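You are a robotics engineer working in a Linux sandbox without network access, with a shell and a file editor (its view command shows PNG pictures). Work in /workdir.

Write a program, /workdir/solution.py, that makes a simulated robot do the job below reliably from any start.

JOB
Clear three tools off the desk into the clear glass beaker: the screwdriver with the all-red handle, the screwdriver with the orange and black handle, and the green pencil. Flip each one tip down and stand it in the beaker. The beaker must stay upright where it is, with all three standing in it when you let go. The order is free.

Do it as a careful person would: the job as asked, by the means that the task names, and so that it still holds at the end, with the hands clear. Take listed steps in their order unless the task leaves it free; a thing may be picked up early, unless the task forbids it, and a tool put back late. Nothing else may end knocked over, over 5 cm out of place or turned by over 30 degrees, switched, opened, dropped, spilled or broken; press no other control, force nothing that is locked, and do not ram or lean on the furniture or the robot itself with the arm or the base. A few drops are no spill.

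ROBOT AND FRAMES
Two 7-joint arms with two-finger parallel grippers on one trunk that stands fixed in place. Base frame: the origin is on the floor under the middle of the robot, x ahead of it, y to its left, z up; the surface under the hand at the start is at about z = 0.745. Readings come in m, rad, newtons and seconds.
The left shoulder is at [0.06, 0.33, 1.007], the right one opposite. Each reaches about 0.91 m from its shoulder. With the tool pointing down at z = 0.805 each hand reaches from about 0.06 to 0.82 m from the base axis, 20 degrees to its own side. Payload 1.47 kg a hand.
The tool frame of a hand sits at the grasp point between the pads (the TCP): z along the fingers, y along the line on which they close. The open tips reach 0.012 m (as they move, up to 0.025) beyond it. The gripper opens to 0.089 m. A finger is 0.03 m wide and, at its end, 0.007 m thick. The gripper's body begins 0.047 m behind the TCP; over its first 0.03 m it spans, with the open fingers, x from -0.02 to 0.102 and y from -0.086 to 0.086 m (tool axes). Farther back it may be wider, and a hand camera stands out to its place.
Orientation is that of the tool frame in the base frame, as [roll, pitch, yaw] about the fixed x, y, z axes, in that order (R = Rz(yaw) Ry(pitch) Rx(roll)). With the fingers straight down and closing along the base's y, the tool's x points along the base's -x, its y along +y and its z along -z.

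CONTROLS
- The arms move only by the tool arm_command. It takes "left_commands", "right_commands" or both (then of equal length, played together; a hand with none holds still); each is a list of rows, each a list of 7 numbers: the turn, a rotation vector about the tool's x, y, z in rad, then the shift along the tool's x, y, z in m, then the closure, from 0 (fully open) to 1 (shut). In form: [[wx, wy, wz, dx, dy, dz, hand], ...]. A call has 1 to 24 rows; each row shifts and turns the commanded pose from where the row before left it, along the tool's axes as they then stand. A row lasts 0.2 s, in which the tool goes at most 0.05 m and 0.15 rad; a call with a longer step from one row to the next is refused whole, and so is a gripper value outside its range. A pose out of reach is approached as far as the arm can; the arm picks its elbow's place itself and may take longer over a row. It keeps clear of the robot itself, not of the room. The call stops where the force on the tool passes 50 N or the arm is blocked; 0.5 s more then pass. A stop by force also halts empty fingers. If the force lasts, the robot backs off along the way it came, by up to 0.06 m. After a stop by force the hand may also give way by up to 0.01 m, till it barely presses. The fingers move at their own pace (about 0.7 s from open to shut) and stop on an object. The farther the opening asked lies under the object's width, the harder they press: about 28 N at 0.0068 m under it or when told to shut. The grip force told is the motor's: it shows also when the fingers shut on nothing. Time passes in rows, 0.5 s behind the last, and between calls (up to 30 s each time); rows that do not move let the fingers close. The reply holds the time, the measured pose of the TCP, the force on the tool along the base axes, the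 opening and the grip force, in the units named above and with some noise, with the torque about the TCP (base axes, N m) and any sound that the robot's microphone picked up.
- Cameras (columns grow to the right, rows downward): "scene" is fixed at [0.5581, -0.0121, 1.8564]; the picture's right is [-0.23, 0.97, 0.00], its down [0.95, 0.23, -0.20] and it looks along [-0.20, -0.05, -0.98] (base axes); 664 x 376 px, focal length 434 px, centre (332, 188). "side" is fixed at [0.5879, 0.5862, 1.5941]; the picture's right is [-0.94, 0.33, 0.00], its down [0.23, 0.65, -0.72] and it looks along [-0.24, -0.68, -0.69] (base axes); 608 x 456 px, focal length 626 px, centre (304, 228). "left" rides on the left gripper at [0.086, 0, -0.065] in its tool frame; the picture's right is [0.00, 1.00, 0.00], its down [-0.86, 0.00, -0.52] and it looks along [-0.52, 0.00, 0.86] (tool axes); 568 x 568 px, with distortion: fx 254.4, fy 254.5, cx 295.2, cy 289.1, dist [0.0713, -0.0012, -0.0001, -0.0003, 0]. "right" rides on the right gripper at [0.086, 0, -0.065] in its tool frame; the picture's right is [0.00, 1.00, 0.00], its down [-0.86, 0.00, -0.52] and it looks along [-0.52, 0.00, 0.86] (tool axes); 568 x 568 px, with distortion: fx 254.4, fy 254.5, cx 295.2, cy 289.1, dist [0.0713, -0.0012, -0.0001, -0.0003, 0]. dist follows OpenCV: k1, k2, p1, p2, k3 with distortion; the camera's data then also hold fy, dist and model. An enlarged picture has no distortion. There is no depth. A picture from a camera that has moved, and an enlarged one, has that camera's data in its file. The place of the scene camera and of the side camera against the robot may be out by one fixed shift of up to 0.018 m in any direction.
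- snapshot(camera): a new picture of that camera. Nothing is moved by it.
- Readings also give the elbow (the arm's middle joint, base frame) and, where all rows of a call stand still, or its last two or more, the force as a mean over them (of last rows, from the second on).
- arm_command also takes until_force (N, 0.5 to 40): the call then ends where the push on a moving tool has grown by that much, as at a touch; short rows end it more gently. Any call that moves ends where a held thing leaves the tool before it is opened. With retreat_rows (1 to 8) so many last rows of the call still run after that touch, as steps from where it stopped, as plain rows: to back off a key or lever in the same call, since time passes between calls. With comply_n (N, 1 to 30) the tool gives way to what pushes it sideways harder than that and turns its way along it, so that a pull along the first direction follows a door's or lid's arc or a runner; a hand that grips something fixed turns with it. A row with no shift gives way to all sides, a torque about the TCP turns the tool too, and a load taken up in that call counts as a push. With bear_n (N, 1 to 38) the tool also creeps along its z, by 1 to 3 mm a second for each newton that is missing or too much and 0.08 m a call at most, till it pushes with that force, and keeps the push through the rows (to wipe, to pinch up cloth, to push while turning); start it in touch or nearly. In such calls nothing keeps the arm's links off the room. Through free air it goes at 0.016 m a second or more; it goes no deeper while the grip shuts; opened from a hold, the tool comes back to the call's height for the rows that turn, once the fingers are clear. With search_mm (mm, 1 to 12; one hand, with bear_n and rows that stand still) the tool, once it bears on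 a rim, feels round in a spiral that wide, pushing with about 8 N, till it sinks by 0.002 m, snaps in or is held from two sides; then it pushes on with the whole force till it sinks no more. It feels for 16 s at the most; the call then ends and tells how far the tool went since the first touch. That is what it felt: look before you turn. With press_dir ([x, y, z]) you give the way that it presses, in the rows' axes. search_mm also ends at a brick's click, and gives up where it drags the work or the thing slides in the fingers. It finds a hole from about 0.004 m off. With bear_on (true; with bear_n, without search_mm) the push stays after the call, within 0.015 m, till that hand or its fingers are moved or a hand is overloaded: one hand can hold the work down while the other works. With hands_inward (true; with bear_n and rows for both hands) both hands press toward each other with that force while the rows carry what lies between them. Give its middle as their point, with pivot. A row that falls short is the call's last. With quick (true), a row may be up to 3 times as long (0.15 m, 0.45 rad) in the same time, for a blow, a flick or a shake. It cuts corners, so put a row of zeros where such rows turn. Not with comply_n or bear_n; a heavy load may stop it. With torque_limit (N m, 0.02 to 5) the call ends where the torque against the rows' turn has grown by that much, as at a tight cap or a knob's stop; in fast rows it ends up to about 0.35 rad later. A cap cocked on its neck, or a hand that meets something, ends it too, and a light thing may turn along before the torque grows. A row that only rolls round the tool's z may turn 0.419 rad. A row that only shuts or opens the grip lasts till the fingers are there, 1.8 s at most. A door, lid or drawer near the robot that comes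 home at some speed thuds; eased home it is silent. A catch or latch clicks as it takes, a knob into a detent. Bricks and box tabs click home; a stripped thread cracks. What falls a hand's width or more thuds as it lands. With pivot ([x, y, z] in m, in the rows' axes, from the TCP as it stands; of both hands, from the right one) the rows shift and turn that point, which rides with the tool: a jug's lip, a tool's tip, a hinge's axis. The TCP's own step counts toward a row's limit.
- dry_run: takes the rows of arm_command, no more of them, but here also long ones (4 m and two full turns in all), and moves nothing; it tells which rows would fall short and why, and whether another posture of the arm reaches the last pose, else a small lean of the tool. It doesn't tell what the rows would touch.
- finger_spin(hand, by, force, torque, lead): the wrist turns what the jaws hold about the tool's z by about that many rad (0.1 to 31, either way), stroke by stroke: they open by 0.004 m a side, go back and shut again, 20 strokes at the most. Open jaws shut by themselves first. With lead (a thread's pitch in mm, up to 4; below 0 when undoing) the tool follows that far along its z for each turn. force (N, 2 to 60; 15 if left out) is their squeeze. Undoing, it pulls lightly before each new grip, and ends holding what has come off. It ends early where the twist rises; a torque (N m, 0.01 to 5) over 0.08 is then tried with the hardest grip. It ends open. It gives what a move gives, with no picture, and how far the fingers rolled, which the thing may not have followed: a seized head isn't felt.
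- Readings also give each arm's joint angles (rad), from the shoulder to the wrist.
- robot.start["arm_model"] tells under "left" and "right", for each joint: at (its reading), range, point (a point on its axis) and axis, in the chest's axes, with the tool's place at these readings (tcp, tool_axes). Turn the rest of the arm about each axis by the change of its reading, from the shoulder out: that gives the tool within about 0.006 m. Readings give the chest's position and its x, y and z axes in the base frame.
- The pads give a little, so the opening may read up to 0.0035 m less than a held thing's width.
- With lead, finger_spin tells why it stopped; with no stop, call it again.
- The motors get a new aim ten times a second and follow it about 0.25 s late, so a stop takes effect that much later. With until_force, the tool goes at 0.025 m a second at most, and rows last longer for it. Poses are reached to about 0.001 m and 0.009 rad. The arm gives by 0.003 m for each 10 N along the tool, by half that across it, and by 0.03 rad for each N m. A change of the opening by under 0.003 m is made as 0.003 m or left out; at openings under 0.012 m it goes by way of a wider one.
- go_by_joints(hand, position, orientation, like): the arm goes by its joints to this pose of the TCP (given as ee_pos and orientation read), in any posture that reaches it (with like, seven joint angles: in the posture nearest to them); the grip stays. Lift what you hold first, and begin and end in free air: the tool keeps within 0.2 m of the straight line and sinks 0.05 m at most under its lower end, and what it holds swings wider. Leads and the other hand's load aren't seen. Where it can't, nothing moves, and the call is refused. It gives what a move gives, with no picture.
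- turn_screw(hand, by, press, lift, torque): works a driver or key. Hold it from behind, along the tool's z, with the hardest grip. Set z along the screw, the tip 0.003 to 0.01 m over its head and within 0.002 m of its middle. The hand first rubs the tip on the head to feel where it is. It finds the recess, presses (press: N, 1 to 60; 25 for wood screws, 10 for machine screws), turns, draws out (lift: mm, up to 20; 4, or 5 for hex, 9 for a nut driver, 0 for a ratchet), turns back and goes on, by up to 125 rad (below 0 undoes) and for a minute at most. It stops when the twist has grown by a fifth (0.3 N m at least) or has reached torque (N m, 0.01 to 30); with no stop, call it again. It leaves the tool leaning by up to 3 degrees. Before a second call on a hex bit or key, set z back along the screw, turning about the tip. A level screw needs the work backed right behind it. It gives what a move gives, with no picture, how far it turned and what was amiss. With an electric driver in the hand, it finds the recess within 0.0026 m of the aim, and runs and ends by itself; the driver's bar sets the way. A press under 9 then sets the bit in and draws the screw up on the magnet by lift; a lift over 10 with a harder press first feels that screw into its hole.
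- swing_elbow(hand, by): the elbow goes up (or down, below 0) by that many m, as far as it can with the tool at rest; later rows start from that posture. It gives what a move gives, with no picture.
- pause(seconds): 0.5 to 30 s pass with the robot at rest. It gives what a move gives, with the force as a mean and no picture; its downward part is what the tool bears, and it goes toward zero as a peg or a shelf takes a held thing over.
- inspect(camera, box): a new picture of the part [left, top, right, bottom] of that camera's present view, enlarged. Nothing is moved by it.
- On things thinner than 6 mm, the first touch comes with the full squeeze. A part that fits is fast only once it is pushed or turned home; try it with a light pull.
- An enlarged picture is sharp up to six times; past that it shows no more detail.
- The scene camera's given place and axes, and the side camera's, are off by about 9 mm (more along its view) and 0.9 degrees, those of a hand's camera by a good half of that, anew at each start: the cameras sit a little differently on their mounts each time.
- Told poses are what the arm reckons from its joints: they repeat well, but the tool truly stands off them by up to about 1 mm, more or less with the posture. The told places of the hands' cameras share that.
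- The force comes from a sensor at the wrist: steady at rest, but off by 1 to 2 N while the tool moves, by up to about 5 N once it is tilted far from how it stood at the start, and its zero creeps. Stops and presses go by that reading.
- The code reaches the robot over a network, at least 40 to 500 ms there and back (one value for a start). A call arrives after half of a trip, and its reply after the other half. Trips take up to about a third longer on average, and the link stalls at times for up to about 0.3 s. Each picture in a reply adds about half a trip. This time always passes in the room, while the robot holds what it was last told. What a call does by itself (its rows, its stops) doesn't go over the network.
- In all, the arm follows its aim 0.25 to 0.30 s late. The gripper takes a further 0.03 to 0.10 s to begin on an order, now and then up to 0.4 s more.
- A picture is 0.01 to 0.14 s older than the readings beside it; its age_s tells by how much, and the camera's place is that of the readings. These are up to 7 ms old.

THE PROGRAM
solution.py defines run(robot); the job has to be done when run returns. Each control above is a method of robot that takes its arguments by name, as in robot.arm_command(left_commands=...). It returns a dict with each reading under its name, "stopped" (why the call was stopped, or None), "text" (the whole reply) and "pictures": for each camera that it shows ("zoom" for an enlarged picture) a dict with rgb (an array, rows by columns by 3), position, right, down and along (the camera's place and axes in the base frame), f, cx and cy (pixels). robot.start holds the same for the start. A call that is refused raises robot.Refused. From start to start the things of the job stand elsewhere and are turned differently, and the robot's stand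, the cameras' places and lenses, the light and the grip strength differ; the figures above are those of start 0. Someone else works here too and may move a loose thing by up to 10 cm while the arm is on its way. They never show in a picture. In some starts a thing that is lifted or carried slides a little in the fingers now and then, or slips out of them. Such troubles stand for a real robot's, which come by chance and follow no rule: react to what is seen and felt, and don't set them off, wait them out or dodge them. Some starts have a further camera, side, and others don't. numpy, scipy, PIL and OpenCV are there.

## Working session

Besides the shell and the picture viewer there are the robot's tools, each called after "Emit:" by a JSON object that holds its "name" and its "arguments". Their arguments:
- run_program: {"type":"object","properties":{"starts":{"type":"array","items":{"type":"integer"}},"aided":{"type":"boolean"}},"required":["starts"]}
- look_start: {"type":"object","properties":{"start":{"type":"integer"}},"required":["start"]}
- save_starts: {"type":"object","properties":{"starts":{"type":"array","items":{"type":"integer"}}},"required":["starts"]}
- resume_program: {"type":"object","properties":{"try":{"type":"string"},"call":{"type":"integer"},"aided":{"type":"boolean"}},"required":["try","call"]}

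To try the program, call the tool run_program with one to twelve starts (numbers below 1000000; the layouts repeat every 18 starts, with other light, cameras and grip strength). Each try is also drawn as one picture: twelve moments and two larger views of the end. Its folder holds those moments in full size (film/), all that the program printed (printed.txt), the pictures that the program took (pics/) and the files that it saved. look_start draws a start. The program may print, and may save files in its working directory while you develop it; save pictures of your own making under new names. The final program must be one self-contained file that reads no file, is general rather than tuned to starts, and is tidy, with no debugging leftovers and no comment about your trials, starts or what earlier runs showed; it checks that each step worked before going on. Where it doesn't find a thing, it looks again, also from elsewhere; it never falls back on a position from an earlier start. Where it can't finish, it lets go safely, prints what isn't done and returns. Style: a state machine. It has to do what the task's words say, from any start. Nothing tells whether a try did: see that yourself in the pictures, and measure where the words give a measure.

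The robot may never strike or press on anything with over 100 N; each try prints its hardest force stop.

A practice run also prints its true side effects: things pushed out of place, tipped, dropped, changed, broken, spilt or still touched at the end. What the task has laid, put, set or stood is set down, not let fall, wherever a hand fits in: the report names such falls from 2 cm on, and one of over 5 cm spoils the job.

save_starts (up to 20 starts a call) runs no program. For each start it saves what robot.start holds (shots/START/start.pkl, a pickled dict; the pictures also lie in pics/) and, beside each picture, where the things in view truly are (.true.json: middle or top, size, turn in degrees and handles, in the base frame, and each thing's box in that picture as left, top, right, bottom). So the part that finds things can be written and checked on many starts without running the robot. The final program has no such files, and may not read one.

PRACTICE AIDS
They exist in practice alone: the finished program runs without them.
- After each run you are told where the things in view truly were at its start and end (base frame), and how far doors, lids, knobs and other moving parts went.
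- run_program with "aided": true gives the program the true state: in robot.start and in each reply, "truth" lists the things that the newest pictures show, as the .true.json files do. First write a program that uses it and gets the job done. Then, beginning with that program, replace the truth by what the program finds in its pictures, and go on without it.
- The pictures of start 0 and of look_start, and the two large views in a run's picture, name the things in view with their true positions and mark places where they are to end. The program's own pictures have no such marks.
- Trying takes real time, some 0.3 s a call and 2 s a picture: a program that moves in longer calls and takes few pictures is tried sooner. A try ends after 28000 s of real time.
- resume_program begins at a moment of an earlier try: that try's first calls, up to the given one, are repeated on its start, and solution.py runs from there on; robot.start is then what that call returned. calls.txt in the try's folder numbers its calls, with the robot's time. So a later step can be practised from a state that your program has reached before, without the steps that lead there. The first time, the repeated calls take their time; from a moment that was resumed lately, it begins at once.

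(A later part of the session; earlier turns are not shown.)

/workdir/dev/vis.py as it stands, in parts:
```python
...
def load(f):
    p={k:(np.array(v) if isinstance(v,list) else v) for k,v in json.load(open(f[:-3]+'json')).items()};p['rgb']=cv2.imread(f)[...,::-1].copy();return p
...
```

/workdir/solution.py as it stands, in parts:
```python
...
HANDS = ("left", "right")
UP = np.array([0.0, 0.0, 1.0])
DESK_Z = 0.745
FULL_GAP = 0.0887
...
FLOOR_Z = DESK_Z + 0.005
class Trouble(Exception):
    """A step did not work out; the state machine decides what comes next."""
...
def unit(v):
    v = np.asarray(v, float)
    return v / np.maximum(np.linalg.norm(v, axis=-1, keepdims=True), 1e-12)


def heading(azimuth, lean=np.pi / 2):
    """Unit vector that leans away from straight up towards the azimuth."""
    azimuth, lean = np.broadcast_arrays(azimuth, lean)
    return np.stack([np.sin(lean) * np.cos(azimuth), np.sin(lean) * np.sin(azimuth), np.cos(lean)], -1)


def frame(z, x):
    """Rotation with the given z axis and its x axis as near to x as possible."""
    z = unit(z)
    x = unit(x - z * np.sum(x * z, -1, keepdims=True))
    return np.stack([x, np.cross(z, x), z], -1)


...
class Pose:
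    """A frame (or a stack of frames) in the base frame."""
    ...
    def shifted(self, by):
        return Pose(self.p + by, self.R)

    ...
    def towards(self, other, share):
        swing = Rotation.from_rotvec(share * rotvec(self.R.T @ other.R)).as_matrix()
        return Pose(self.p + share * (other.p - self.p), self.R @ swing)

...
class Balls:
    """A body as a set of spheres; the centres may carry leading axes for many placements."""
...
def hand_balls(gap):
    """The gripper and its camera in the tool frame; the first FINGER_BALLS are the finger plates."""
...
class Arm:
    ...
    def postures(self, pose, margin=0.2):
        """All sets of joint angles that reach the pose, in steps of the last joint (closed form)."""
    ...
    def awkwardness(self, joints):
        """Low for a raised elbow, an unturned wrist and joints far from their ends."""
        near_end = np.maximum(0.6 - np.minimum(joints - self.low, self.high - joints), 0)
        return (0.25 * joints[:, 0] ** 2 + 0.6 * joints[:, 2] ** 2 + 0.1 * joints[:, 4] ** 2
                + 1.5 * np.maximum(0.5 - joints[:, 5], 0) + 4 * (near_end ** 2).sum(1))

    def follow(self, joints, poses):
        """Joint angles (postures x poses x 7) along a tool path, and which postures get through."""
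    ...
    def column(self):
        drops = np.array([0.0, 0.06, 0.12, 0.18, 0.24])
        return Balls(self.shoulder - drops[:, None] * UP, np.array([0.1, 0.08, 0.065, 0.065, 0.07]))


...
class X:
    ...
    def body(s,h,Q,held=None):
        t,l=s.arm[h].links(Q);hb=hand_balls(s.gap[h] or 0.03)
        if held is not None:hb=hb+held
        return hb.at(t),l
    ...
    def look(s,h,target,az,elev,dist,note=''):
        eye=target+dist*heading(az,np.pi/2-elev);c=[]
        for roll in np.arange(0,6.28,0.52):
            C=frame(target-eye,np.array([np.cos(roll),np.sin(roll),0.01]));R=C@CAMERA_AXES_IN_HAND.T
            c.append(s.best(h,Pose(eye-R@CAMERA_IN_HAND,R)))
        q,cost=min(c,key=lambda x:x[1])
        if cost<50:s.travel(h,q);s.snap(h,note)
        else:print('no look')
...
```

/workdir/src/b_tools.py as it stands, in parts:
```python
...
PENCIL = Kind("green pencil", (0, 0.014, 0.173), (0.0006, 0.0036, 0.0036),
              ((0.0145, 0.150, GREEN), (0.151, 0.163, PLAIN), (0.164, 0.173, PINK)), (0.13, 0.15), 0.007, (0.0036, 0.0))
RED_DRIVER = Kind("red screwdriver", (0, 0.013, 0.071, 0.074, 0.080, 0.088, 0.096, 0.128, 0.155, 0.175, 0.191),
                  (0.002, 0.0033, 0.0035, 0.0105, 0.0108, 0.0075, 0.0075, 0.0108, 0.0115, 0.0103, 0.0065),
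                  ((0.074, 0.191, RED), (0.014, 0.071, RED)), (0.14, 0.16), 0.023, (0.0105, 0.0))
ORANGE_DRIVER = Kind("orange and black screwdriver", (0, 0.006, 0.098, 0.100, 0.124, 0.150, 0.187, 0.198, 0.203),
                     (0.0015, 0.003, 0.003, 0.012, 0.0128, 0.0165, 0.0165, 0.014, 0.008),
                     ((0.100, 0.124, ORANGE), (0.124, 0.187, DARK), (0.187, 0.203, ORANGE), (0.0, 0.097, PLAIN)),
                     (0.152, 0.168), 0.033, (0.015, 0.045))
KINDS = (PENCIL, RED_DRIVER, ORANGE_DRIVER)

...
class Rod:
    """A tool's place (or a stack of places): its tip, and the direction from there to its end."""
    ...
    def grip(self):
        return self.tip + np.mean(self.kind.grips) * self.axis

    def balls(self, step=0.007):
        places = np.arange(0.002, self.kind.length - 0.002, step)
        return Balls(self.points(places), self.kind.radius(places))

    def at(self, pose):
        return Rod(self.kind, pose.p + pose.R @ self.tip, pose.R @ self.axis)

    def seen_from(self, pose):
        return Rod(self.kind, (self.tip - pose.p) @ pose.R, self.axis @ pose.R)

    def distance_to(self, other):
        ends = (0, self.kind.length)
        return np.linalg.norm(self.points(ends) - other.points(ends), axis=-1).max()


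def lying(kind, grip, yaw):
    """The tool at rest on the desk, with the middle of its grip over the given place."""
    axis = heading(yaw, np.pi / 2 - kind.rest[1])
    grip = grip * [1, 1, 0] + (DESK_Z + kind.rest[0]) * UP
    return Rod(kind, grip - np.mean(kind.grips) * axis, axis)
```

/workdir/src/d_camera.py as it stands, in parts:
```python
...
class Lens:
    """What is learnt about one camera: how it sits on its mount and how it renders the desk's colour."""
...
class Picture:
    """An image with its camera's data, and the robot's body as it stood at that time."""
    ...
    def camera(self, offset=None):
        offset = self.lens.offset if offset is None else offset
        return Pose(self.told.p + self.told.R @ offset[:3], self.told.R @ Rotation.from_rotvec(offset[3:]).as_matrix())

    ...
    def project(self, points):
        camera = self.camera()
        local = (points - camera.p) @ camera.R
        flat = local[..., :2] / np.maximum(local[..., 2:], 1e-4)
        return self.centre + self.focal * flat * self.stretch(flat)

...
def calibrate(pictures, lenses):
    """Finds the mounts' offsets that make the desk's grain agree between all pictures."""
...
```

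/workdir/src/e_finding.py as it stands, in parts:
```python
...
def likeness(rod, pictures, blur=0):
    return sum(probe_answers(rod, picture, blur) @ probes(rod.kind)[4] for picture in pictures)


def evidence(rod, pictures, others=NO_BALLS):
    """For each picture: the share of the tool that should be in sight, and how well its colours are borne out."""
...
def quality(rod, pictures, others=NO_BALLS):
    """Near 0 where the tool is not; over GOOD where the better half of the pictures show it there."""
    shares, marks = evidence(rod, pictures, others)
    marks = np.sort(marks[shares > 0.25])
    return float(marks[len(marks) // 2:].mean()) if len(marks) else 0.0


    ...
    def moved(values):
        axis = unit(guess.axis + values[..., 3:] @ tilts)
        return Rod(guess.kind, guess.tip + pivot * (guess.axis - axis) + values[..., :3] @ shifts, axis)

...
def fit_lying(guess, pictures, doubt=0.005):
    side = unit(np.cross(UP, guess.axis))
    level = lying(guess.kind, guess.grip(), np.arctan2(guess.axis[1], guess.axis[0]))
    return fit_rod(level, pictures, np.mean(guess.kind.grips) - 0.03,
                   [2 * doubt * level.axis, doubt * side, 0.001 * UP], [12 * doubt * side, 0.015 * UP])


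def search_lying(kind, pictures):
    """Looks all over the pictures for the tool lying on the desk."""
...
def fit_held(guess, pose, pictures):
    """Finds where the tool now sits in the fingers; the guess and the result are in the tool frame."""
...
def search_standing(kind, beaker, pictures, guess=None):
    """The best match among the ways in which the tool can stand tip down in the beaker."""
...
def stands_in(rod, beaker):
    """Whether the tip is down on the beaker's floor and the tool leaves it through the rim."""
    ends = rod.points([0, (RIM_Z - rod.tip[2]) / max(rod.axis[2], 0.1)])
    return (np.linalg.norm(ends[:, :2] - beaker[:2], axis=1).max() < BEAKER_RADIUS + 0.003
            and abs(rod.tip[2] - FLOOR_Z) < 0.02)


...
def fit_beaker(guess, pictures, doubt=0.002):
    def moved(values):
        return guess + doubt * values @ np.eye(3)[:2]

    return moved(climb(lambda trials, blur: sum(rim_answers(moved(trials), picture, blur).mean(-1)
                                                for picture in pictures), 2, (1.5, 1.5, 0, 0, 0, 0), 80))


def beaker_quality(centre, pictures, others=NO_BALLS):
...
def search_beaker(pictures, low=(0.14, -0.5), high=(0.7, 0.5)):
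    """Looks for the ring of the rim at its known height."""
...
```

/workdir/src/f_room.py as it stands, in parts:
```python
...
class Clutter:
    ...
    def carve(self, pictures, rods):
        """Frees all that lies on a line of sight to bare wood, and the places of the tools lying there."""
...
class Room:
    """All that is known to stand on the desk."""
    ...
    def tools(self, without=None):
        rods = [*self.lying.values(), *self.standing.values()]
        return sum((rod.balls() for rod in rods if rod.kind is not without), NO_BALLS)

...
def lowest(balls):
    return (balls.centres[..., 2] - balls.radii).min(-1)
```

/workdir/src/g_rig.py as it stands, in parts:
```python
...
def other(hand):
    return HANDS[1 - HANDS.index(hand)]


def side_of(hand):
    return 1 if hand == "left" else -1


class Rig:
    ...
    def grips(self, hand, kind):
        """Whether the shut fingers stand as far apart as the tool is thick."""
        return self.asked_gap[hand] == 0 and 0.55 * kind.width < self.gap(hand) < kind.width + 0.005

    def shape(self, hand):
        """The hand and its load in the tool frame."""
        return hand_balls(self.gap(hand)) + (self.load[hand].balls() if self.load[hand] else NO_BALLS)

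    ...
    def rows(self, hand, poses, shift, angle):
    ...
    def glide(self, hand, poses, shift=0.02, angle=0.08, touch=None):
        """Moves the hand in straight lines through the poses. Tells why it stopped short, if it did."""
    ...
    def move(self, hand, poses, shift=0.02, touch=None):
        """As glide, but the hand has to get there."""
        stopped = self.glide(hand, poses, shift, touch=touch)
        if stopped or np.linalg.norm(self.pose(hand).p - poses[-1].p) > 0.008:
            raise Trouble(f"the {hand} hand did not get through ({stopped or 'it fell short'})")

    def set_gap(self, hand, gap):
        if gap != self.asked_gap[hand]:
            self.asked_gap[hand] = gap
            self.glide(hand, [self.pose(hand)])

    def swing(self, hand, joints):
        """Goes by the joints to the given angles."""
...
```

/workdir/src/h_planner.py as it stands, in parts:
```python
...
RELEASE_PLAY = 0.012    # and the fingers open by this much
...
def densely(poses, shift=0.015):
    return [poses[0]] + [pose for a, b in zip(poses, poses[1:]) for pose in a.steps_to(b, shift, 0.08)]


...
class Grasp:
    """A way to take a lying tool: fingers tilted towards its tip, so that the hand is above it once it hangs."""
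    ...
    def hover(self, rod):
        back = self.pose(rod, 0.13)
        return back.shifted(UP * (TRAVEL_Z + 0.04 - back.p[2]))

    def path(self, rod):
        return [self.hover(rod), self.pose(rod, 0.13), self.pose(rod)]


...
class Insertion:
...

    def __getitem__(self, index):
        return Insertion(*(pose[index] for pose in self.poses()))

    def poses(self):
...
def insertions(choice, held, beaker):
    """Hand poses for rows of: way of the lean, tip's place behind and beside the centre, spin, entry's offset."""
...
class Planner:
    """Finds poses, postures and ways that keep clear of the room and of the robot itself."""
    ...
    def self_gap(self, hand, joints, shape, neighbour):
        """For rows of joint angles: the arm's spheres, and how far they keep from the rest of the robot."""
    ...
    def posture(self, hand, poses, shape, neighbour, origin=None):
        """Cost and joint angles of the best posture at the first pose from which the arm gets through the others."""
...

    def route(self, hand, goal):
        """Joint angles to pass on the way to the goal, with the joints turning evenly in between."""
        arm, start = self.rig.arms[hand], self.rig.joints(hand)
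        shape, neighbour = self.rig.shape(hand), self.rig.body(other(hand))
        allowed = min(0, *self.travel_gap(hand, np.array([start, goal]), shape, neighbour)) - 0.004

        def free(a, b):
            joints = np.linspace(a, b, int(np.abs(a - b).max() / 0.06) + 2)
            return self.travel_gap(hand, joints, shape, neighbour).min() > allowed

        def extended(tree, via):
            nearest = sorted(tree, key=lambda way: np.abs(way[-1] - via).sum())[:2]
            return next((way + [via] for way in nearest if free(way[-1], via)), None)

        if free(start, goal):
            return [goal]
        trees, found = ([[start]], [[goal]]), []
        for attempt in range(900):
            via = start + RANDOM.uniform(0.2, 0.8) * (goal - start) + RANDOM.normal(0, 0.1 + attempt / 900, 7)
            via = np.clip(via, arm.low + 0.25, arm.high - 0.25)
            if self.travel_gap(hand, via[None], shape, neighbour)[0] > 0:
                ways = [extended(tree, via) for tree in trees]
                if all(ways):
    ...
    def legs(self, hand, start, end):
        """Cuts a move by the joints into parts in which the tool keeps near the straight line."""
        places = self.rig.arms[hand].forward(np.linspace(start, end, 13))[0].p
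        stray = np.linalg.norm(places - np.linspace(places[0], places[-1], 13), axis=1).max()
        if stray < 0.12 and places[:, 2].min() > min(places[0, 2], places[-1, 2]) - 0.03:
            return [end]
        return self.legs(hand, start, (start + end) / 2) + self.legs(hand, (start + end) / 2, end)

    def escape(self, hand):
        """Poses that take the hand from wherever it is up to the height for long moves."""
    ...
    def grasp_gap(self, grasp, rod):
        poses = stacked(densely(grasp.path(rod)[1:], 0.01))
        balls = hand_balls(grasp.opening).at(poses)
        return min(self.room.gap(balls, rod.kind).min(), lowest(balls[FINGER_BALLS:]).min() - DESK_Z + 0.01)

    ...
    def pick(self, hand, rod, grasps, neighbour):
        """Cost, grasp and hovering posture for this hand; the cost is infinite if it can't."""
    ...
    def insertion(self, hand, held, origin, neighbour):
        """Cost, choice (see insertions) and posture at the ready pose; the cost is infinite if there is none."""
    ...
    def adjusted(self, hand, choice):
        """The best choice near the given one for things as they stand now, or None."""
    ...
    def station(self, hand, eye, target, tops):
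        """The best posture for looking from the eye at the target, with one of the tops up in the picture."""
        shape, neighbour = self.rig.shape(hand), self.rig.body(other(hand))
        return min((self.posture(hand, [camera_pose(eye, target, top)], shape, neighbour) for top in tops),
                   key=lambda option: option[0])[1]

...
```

```bash
cd /workdir && cat > src/i_job.py <<'E'


# ------------------------------------------------------------------ the job

# For the left hand, mirrored for the right: the camera's place, what it looks at, and what is up in its picture.
SURVEY_VIEWS = [((0.36, 0.30, 1.15), (0.34, 0.24, DESK_Z), (0, -1, 0)),
                ((0.50, 0.20, 1.15), (0.42, 0.20, DESK_Z), (1, 0, 0)),
                ((0.27, 0.08, 1.12), (0.38, 0.12, DESK_Z), (-1, -0.6, 0))]
FURTHER_VIEWS = [((0.62, 0.25, 1.2), (0.64, 0.25, DESK_Z), (1, 0, 0)),
                 ((0.40, 0.00, 1.2), (0.36, 0.00, DESK_Z), (0, -1, 0)),
                 ((0.64, 0.05, 1.2), (0.66, 0.05, DESK_Z), (1, -0.5, 0)),
                 ((0.42, 0.48, 1.2), (0.36, 0.48, DESK_Z), (1, 0, 0))]
ANY_TOP = heading(np.arange(0, 2 * np.pi, np.pi / 6))
MOST_TRIES = 7          # for each tool
MOST_TROUBLES = 20


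class Job:
    """The state machine. Each state does one step, checks it and returns the next state."""

    def __init__(self, robot):
        self.rig, self.room = Rig(robot), Room()
        self.planner = Planner(self.rig, self.room)
        self.refusal = robot.Refused
        self.calibrated = False
        self.pictures = []          # those of the latest survey
        self.studied = []           # places among the clutter that have been looked at from all sides
        self.tries = dict.fromkeys(KINDS, 0)
        self.troubles = 0
        self.hand = self.kind = self.grasp = self.hover = self.choice = None
        self.carries = 0            # how often the tool in hand has been taken to the beaker

    def run(self):
        state = self.survey
        while state is not None:
            try:
                state = state()
            except (Trouble, self.refusal) as trouble:
                print(f"{state.__name__}: {trouble}")
                self.troubles += 1
                state = self.recover if self.troubles < MOST_TROUBLES else self.give_up
        self.report()

    # ---- states

    def survey(self):
        """Finds the beaker and the tools; where one is missing, looks from further places."""
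        self.pictures = self.tour(SURVEY_VIEWS)
        if not self.calibrated:
            self.calibrated = calibrate(self.pictures, list(self.rig.lenses.values())) > 100
        if not self.take_stock():
            self.pictures += self.tour(FURTHER_VIEWS)
            self.take_stock()
        if self.room.beaker is None:
            return self.give_up
        self.room.clutter.carve(self.pictures, self.room.lying.values())
        return self.carry if self.holding() else self.choose

    def choose(self):
        """Picks the next tool, and the hand and grasp that get it into the beaker most easily."""
        waiting = [kind for kind in KINDS if kind in self.room.lying and self.tries[kind] < MOST_TRIES]
        if not waiting:
            return self.finish
        self.kind = waiting[0]
        self.tries[self.kind] += 1
        self.study_surroundings()
        rod, options = self.room.lying[self.kind], []
        for anywhere in (False, True):
            grasps = self.planner.grasps(rod, anywhere)
            for hand in HANDS:
                neighbour = self.rig.arms[other(hand)].column()
                cost, grasp, joints = self.planner.pick(hand, rod, grasps, neighbour)
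                if np.isfinite(cost):
                    held = rod.seen_from(grasp.pose(rod))
                    cost += 9 if anywhere else self.planner.insertion(hand, held, joints, neighbour)[0]
                    options.append((cost, hand, grasp, joints, anywhere))
            if any(option[0] < 10 for option in options):
                break
        if not any(np.isfinite(option[0]) for option in options):
            raise Trouble(f"neither hand has room to take the {self.kind.name}")
        _, self.hand, self.grasp, self.hover, anywhere = min(options, key=lambda option: option[0])
        self.carries = np.inf if anywhere else 0
        return self.reach

    def reach(self):
        """Brings the hand over the tool and makes sure that things are still where they were."""
        self.park(other(self.hand))
        self.rig.set_gap(self.hand, self.grasp.opening)
        self.travel(self.hand, self.hover)
        picture, expected = self.rig.look(self.hand), self.room.lying[self.kind]
        rod = self.find_again(expected, [picture]) or search_lying(self.kind, [picture])
        if rod is None:
            raise Trouble(f"the {self.kind.name} is no longer where it was")
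        self.room.lying[self.kind] = rod
        if self.beaker_moved([picture]):
            return self.survey
        return self.take if rod.distance_to(expected) < 0.012 else self.choose

    def take(self):
        """Goes down to the tool, looking again on the way, and shuts the fingers on it."""
        rig, hand, grasp, rod = self.rig, self.hand, self.grasp, self.room.lying[self.kind]
        rig.move(hand, [grasp.pose(rod, 0.13)])
        for back, shift in ((0.06, 0.005), (0.012, 0.005), (0.0, 0.002)):
            if self.planner.grasp_gap(grasp, rod) < 0:
                raise Trouble(f"there is too little room beside the {self.kind.name}")
            stopped = rig.glide(hand, [grasp.pose(rod, back)], shift, touch=4)
            if stopped and np.linalg.norm(rig.pose(hand).p - grasp.pose(rod).p) > 0.004:
                raise Trouble(f"the hand met something on its way down to the {self.kind.name}")
            if back:
                expected, rod = rod, self.find_again(rod, [rig.look(hand)])
                if rod is None or rod.distance_to(expected) > 0.015:
                    raise Trouble(f"the {self.kind.name} has been moved")
                self.room.lying[self.kind] = rod
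        if stopped:
            rig.glide(hand, [rig.pose(hand).shifted(0.001 * UP)])
        rig.set_gap(hand, 0)
        if not rig.grips(hand, self.kind):
            raise Trouble(f"the fingers did not shut on the {self.kind.name}")
        held = self.room.lying.pop(self.kind).seen_from(rig.pose(hand))
        rig.load[hand] = Rod(self.kind, held.tip * [1, 0, 1], unit(held.axis * [1, 0, 1]))
        return self.lift

    def lift(self):
        """Raises the tool along the way that the hand came, and sees how it sits in the fingers."""
        rig, hand = self.rig, self.hand
        rod = rig.load[hand].at(rig.pose(hand))
        rig.move(hand, [self.grasp.pose(rod, 0.02)], 0.004)
        rig.move(hand, [self.grasp.pose(rod, 0.13), self.grasp.hover(rod)], 0.015)
        self.see_load([rig.look(hand)])
        return self.carry

    def carry(self):
        """Turns the tool tip down over the beaker, and brings the other hand's camera to watch."""
        rig, hand = self.rig, self.hand
        self.carries += 1
        if self.carries > 3:
            return self.set_aside
        self.park(other(hand))
        cost, self.choice, joints = self.planner.insertion(hand, rig.load[hand], rig.joints(hand), rig.body(other(hand)))
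        if not np.isfinite(cost):
            return self.set_aside
        self.travel(hand, joints)
        return self.aim

    def aim(self):
        """Measures beaker and tool from both hands, and brings the tip just over the rim."""
        for _ in range(3):
            lookout = self.planner.lookout(other(self.hand), self.way())
            if lookout is not None:
                self.travel(other(self.hand), lookout)
            before = self.room.beaker
            if self.watch():
                break
        else:
            return self.survey
        if np.linalg.norm(self.room.beaker - before) > 0.02 or not self.adjust():
            return self.carry
        self.rig.move(self.hand, [self.way().entry.shifted(0.02 * UP)], 0.012)
        return self.insert

    def insert(self):
        """Lowers the tool until its tip touches the beaker's floor."""
        rig, hand = self.rig, self.hand
        for share in (0.0, 0.45, 0.85):
            before = self.room.beaker
            if not self.watch() or np.linalg.norm(self.room.beaker - before) > 0.01 or not self.adjust():
                raise Trouble("the way into the beaker is not as it was")
            way = self.way()
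            rig.move(hand, [way.entry.towards(way.seated, share)], 0.005, touch=3)
        touched = rig.glide(hand, [way.seated.shifted(0.004 * UP), way.seated.shifted(-0.01 * UP)], 0.002, touch=2)
        self.check_grip()
        if abs(rig.load[hand].at(rig.pose(hand)).tip[2] - FLOOR_Z) > 0.006:
            self.watch()
        if not touched or abs(rig.load[hand].at(rig.pose(hand)).tip[2] - FLOOR_Z) > 0.01:
            raise Trouble(f"the tip of the {self.kind.name} did not come to rest on the beaker's floor")
        return self.release

    def release(self):
        """Lets the tool lean on the rim and draws the fingers back from it."""
        rig, hand, pose = self.rig, self.hand, self.rig.pose(self.hand)
        rig.set_gap(hand, self.kind.width + RELEASE_PLAY)
        self.room.standing[self.kind], rig.load[hand] = rig.load[hand].at(pose), None
        rig.move(hand, [pose.shifted(-0.04 * pose.R[:, 2])], 0.005)
        self.raise_hand(hand)
        return self.check

    def check(self):
        """Sees from both hands that all that has been put into the beaker stands in it."""
        self.rig.set_gap(self.hand, FULL_GAP)
        pictures = [self.rig.look(other(self.hand))]
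        eye = self.room.beaker + [0, 0.17 * side_of(self.hand), 0.39]
        pictures += self.view(self.hand, eye, self.room.beaker + 0.1 * UP, ANY_TOP)
        self.beaker_moved(pictures)
        for kind, guess in self.room.standing.items():
            rod = self.find_standing(kind, pictures, guess)
            if rod is None:
                return self.survey
            self.room.standing[kind] = rod
        return self.choose

    def set_aside(self):
        """Lays the tool in hand down on a free place, to take it anew."""
        self.lay_down()
        rod = self.find_again(self.room.lying[self.kind], [self.rig.look(self.hand)])
        if rod is None:
            return self.survey
        self.room.lying[self.kind] = rod
        return self.choose

    def recover(self):
        """Gets both hands up and clear after a step has failed, then takes stock again."""
        self.clear_hands()
        return self.carry if self.holding() else self.survey

    def give_up(self):
        """Puts down what is held and clears away, as far as that can be done."""
        for step in (self.clear_hands, self.lay_down, self.finish):
            try:
                step()
            except (Trouble, self.refusal) as trouble:
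                print(f"giving up: {trouble}")

    def finish(self):
        for hand in HANDS:
            self.park(hand)

    def report(self):
        if self.room.beaker is None:
            print("Not done: the beaker was not found standing.")
        for kind in KINDS:
            if kind not in self.room.standing:
                print(f"Not done: the {kind.name} " + ("is not in the beaker." if kind in self.room.lying
                                                       else "was not seen in the beaker or on the desk."))
        if len(self.room.standing) == len(KINDS):
            print("All three tools stand tip down in the beaker.")

    # ---- moving

    def travel(self, hand, goal):
        for detour in (False, True, True):
            try:
                for via in self.planner.route(hand, goal, detour):
                    for leg in self.planner.legs(hand, self.rig.joints(hand), via):
                        self.rig.swing(hand, leg)
                return
            except self.refusal:
                continue
        raise Trouble(f"the {hand} arm refuses the ways found for it")

    def park(self, hand):
        pose = Pose(np.array([0.27, 0.52 * side_of(hand), 1.1]), frame(-UP, np.array([0.0, -side_of(hand), 0.0])))
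        if np.linalg.norm(self.rig.pose(hand).p - pose.p) > 0.03:
            joints = self.planner.posture(hand, [pose], self.rig.shape(hand), self.rig.body(other(hand)))[1]
            if joints is not None:
                self.travel(hand, joints)

    def raise_hand(self, hand):
        if lowest(self.rig.shape(hand).at(self.rig.pose(hand))) < TRAVEL_Z - 0.01:
            self.rig.glide(hand, self.planner.escape(hand), 0.012)

    def clear_hands(self):
        rig = self.rig
        for hand in HANDS:
            if rig.load[hand] and not rig.grips(hand, rig.load[hand].kind):
                print(f"The {rig.load[hand].kind.name} has slipped out of the fingers.")
                rig.load[hand] = None
            elif not rig.load[hand] and rig.asked_gap[hand] == 0:
                rig.set_gap(hand, self.grasp.opening)
            self.raise_hand(hand)

    def lay_down(self):
        rig, hand = self.rig, self.hand
        if not self.holding():
            return
        self.park(other(hand))
        joints, pose = self.planner.lay_down(hand, self.pictures)
        self.travel(hand, joints)
        rig.move(hand, [pose.shifted(0.04 * UP)], 0.015)
        rig.glide(hand, [pose.shifted(0.01 * UP)], 0.005, touch=3) or rig.glide(hand, [pose.shifted(-0.006 * UP)],
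                                                                               0.002, touch=3)
        rig.set_gap(hand, self.kind.width + 2 * RELEASE_PLAY)
        self.room.lying[self.kind], rig.load[hand] = rig.load[hand].at(rig.pose(hand)), None
        rig.move(hand, [rig.pose(hand).shifted(0.04 * UP)], 0.008)
        self.raise_hand(hand)

    def holding(self):
        return any(self.rig.load.values())

    def check_grip(self):
        if not self.rig.grips(self.hand, self.kind):
            raise Trouble(f"the {self.kind.name} is no longer held")

    def way(self):
        return insertions(self.choice[None], self.rig.load[self.hand], self.room.beaker)[0]

    def adjust(self):
        choice = self.planner.adjusted(self.hand, self.choice)
        if choice is not None:
            self.choice = choice
        return choice is not None

    # ---- looking

    def view(self, hand, eye, target, tops):
        """The picture from that place as a list; empty if the hand can't get there."""
        joints = self.planner.station(hand, eye, target, tops)
        if joints is None:
            return []
        self.rig.set_gap(hand, FULL_GAP)
        self.travel(hand, joints)
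        return [self.rig.look(hand)]

    def tour(self, views):
        pictures = []
        for hand in HANDS:
            if not self.rig.load[hand]:
                self.park(other(hand))
                for eye, target, top in np.array(views) * [1, side_of(hand), 1]:
                    pictures += self.view(hand, eye, target, [top])
        return pictures

    def take_stock(self):
        """Searches the survey's pictures for everything. Tells whether all was found."""
        room, guesses = self.room, self.room.standing
        room.beaker, room.lying, room.standing = search_beaker(self.pictures), {}, {}
        loose = [kind for kind in KINDS if not (self.holding() and kind is self.kind)]
        for kind in loose:
            flat, upright = search_lying(kind, self.pictures), None
            if room.beaker is not None:
                upright = self.find_standing(kind, self.pictures, guesses.get(kind))
            if upright and not (flat and likeness(flat[None], self.pictures) > likeness(upright[None], self.pictures)):
                room.standing[kind] = upright
            elif flat:
                room.lying[kind] = flat
        return room.beaker is not None and len(room.lying) + len(room.standing) == len(loose)

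    def study_surroundings(self):
        """Looks from several sides at a tool that lies among the clutter, to learn how much room there is."""
        rod = self.room.lying[self.kind]
        place = rod.grip()
        if (self.room.clutter.gap(Balls(place[None] + 0.1 * UP, np.zeros(1))) > 0.1
                or any(np.linalg.norm(place - known) < 0.03 for known in self.studied)):
            return
        hand = HANDS[int(place[1] < 0)]
        self.park(other(hand))
        pictures = []
        for offset in ((0.06, -0.07), (-0.08, -0.03), (0.0, 0.09), (0.03, 0.22)):
            pictures += self.view(hand, place + [*offset, 0.39], place, heading(np.radians([0, 30, -30])))
        self.room.lying[self.kind] = self.find_again(rod, pictures) or search_lying(self.kind, pictures) or rod
        self.room.clutter.carve(pictures, self.room.lying.values())
        self.studied.append(place)

    def find_again(self, rod, pictures):
        """The lying tool's place if it is at or near the expected one, else None."""
        rod = fit_lying(rod, pictures, 0.003)
        return rod if quality(rod, pictures) > GOOD else None

    def find_standing(self, kind, pictures, guess):
        """The tool's place if two pictures agree that it stands in the beaker, else None."""
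        rod = search_standing(kind, self.room.beaker, pictures, guess)
        marks = evidence(rod, pictures, self.room.tools(without=kind))[1]
        return rod if stands_in(rod, self.room.beaker) and (marks > 0.7 * GOOD).sum() >= 2 else None

    def beaker_moved(self, pictures):
        """Takes note if the pictures show the beaker's rim somewhere else."""
        room = self.room
        found = search_beaker(pictures, room.beaker[:2] - 0.17, room.beaker[:2] + 0.17)
        if (found is None or np.linalg.norm(found - room.beaker) < 0.008
                or beaker_quality(found, pictures) < 0.2 + beaker_quality(fit_beaker(room.beaker, pictures), pictures)):
            return False
        print("The beaker has been moved.")
        room.standing = {kind: Rod(kind, rod.tip + found - room.beaker, rod.axis) for kind, rod in room.standing.items()}
        room.beaker = found
        return True

    def see_load(self, pictures):
        """Updates where the tool sits in the fingers. Tells whether the pictures show it."""
        self.check_grip()
        pose = self.rig.pose(self.hand)
        held = fit_held(self.rig.load[self.hand], pose, pictures)
        seen = quality(held.at(pose), pictures) > GOOD
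        if seen:
            self.rig.load[self.hand] = held
        return seen

    def watch(self):
        """Looks from both hands at the beaker and at the tool in hand. Tells whether both were seen."""
        room, pictures = self.room, [self.rig.look(other(self.hand)), self.rig.look(self.hand)]
        seen = self.see_load(pictures)
        screens = room.tools() + self.rig.load[self.hand].at(self.rig.pose(self.hand)).balls()
        self.beaker_moved(pictures[:1])
        centre = fit_beaker(room.beaker, pictures)
        if beaker_quality(centre, pictures, screens) < 0.7 * GOOD:
            return False
        room.beaker = centre
        return seen


def run(robot):
    Job(robot).run()
E
python3 - <<'E'
s=open('/workdir/src/h_planner.py').read()
s=s.replace("def route(self, hand, goal):","def route(self, hand, goal, detour):").replace("        if free(start, goal):","        if not detour and free(start, goal):")
open('/workdir/src/h_planner.py','w').write(s)
s=open('/workdir/src/b_tools.py').read()
s=s.replace("KINDS = (PENCIL, RED_DRIVER, ORANGE_DRIVER)","KINDS = (PENCIL, ORANGE_DRIVER, RED_DRIVER)")
open('/workdir/src/b_tools.py','w').write(s)
s=open('/workdir/src/b_tools.py').read()
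s=s.replace('''    def __getitem__(self, index):
        return Rod(self.kind, self.tip[index], self.axis[index])
''','''    def __getitem__(self, index):
        return Rod(self.kind, self.tip[index], self.axis[index])
''')
E
cat > dev/exp3.py <<'E'

import pickle
np.set_printoptions(precision=4,suppress=True,linewidth=170)
def run(robot):
    j=Job(robot);rig=j.rig;pl=j.planner;log=[]
    pics=j.tour(SURVEY_VIEWS);print(calibrate(pics,list(rig.lenses.values())))
    j.park('right');j.park('left')
    # dry runs near the shoulder
    rod=lying(ORANGE_DRIVER,np.array([0.2142,0.3124,0]),np.arctan2(0.8684,-0.491))
    for tilt in (30,20,10,0,-10):
        g=Grasp(np.radians(tilt),0,0.16,0.057);A=rig.arms['left'];P=g.hover(rod);Q=A.postures(P)
        sg=pl.self_gap('left',Q,hand_balls(.057),rig.body('right'))[1]
        tr,fine=A.follow(Q,densely(g.path(rod)))
        c=A.awkwardness(Q)-20*sg+10*~fine;q=Q[np.argmin(c)];print('tilt',tilt,q,sg[np.argmin(c)],fine[np.argmin(c)],tr[np.argmin(c),-1])
        try:
            rig.swing('left',q);print('  got',rig.joints('left'))
            r=robot.dry_run(left_commands=rig.rows('left',[g.pose(rod)],0.02,0.1));print('  ',r['text'][:600])
            robot.snapshot(camera='scene')
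        except Exception as e:print('  refused',e)
        j.park('left')
    P=Pose(np.array([0.42,-0.1,1.12]),frame(-UP,np.array([0,1.,0])))
    j.travel('right',pl.posture('right',[P],rig.shape('right'),rig.body('left'))[1])
    j.view('left',np.array([0.42,0.28,1.17]),np.array([0.42,-0.1,1.17]),[UP,-UP])
    def shot():
        d=robot.inspect(camera='left',box=[195,189,395,389])['pictures']['zoom'];log.append((d,rig.lenses['left'].offset,rig.pose('right').p,rig.pose('right').R,rig.gap('right')))
    for gap in (FULL_GAP,0.036,0.02):
        rig.set_gap('right',gap);shot()
    rig.move('right',[Pose(P.p,frame(-UP,np.array([1.,0,0])))]);shot()
    pickle.dump(log,open('log.pkl','wb'))
E
cat src/*.py dev/exp3.py > solution.py && python3 -c "import solution"
```

```text
(no output)
```

Emit:
{"name": "run_program", "arguments": {"starts": [0], "aided": true}}

```text
start 0: the program ran to its end; ended at 91 s after 46 calls; force stops 0; side effects: none; picture: runs/007_start0/film.png
truly, at the start (base frame, m): insulated screwdriver middle [0.678, -0.235, 0.755], turned 103.0 degrees; glass beaker middle [0.395, -0.194, 0.8], turned -78.0 degrees; cross screwdriver middle [0.375, 0.113, 0.76], turned -135.0 degrees; pencil middle [0.263, -0.079, 0.749], turned 136.0 degrees; speaker plug middle [0.478, 0.08, 0.752], turned -177.0 degrees; dummy load middle [0.558, 0.16, 0.781], turned -90.0 degrees; speaker lead middle [0.524, -0.065, 0.748]; amplifier cord middle [0.611, -0.078, 0.768]; note pad middle [0.738, -0.028, 0.857], turned -121.0 degrees; fuse cap middle [0.544, -0.5, 0.896], turned -91.0 degrees
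truly, at the end (base frame, m): insulated screwdriver middle [0.678, -0.235, 0.755], turned 103.0 degrees; glass beaker middle [0.395, -0.194, 0.8], turned -78.0 degrees; cross screwdriver middle [0.375, 0.113, 0.76], turned -135.0 degrees; pencil middle [0.263, -0.079, 0.749], turned 136.0 degrees; speaker lead middle [0.524, -0.065, 0.748]; amplifier cord middle [0.611, -0.078, 0.768]; speaker plug middle [0.478, 0.08, 0.752], turned -177.0 degrees; note pad middle [0.738, -0.028, 0.857], turned -121.0 degrees; dummy load middle [0.558, 0.16, 0.781], turned -90.0 degrees
truly, parts that move: amplifier standby switch turns from -18 (shut) to 18 (open) degrees: 18 at the start, 18 to 18 on the way, 18 at the end; amplifier power switch turns from -18 (shut) to 18 (open) degrees: -18 at the start, -18 to -18 on the way, -18 at the end; bench outlet switch turns from -12 (shut) to 12 (open) degrees: -12 at the start, -12 to -12 on the way, -12 at the end; test button slides from 0 (shut) to 2 (open) mm: -0 at the start, -0 to -0 on the way, -0 at the end; rectifier retainer turns from 0 (shut) to 14 (open) degrees: -0 at the start, -0 to -0 on the way, -0 at the end
1271
tilt 30 [-0.5059 -0.6849 -0.2192  2.6049 -2.7496 -1.3167  1.2943] -0.015315381705760956 True [-0.4085  0.1483 -0.8287  3.0386 -2.1845 -0.6111 -0.1223]
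  got [-0.532 -0.682 -0.209  2.608 -2.742 -1.321  1.272]
   left hand would fall short: row 3, 4, 5, 6, 7, 8, 9, 10, 11, 12 (row 3: the arm would meet the robot's body; short by 0.02 m and 0.0 rad; no clear posture reaches the last pose from here; it does with the tool turned by [-0.227, 0.401, -0.262] rad about the base axes)
tilt 20 [-0.5752 -0.7031 -0.0012  2.5581 -2.7826 -1.3251  1.4143] -0.006577601552009583 True [-0.4346 -0.0899 -0.4629  3.0164 -2.4215 -0.4379  0.5018]
  got [-0.597 -0.707  0.01   2.56  -2.777 -1.328  1.398]
   left hand would fall short: row 7, 11, 12 (row 7: the arm would meet the robot's body; short by 0.005 m and 0.0 rad; no clear posture reaches the last pose from here; it does with the tool turned by [-0.122, 0.209, -0.087] rad about the base axes)
tilt 10 [-0.6352 -0.7089  0.2074  2.5069 -2.8237 -1.3379  1.5343] 0.002599516987800598 True [-0.561  -0.1679  0.1178  2.9507 -2.6159 -0.3939  1.1499]
  got [-0.651 -0.712  0.218  2.508 -2.819 -1.342  1.524]
   every row is in reach
tilt 0 [-0.772  -0.7265  0.4441  2.457  -2.8459 -1.3697  1.5943] 0.011972481489181518 True [-0.9662 -0.1718  0.9257  2.8487 -2.7986 -0.4185  1.7223]
  refused it found no way there; nothing moved
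tilt -10 [-0.9577 -0.7887  0.6795  2.4093 -2.8498 -1.4168  1.5943] 0.01745613491535187 True [-1.4473 -0.4471  1.5446  2.7773 -2.5494 -0.5615  1.6238]
  refused it found no way there; nothing moved
```

```bash
cd /workdir && cat > dev/t17.py <<'E'
exec(open('dev/common.py').read())
ims=[]
for d,off,p,R,g in pickle.load(open('runs/007_start0/log.pkl','rb')):
    l=Lens();l.offset=off;pic=Picture(d,l);im=np.ascontiguousarray(pic.rgb.copy());im=(255*(im/255)**0.6).astype(np.uint8)
    B=hand_balls(g).at(Pose(p,R));px=pic.project(B.centres);dist=(B.centres-pic.camera().p)@pic.camera().R[:,2]
    for c,r in zip(px,B.radii*pic.focal[0]/dist):cv2.circle(im,c.round().astype(int).tolist(),int(round(r)),(255,0,0),1,cv2.LINE_AA)
    ims.append(im);print(g,pic.focal[0]/dist[0]/1000,'px/mm')
cv2.imwrite('dev/m.png',np.concatenate([np.concatenate(ims[:2],1),np.concatenate(ims[2:],1)])[...,::-1])
E
python3 dev/t17.py
```

```text
0.0887 1.8603791215718262 px/mm
0.0355 1.865979263995121 px/mm
0.0196 1.865663857946126 px/mm
0.0196 1.9939158402501382 px/mm
```

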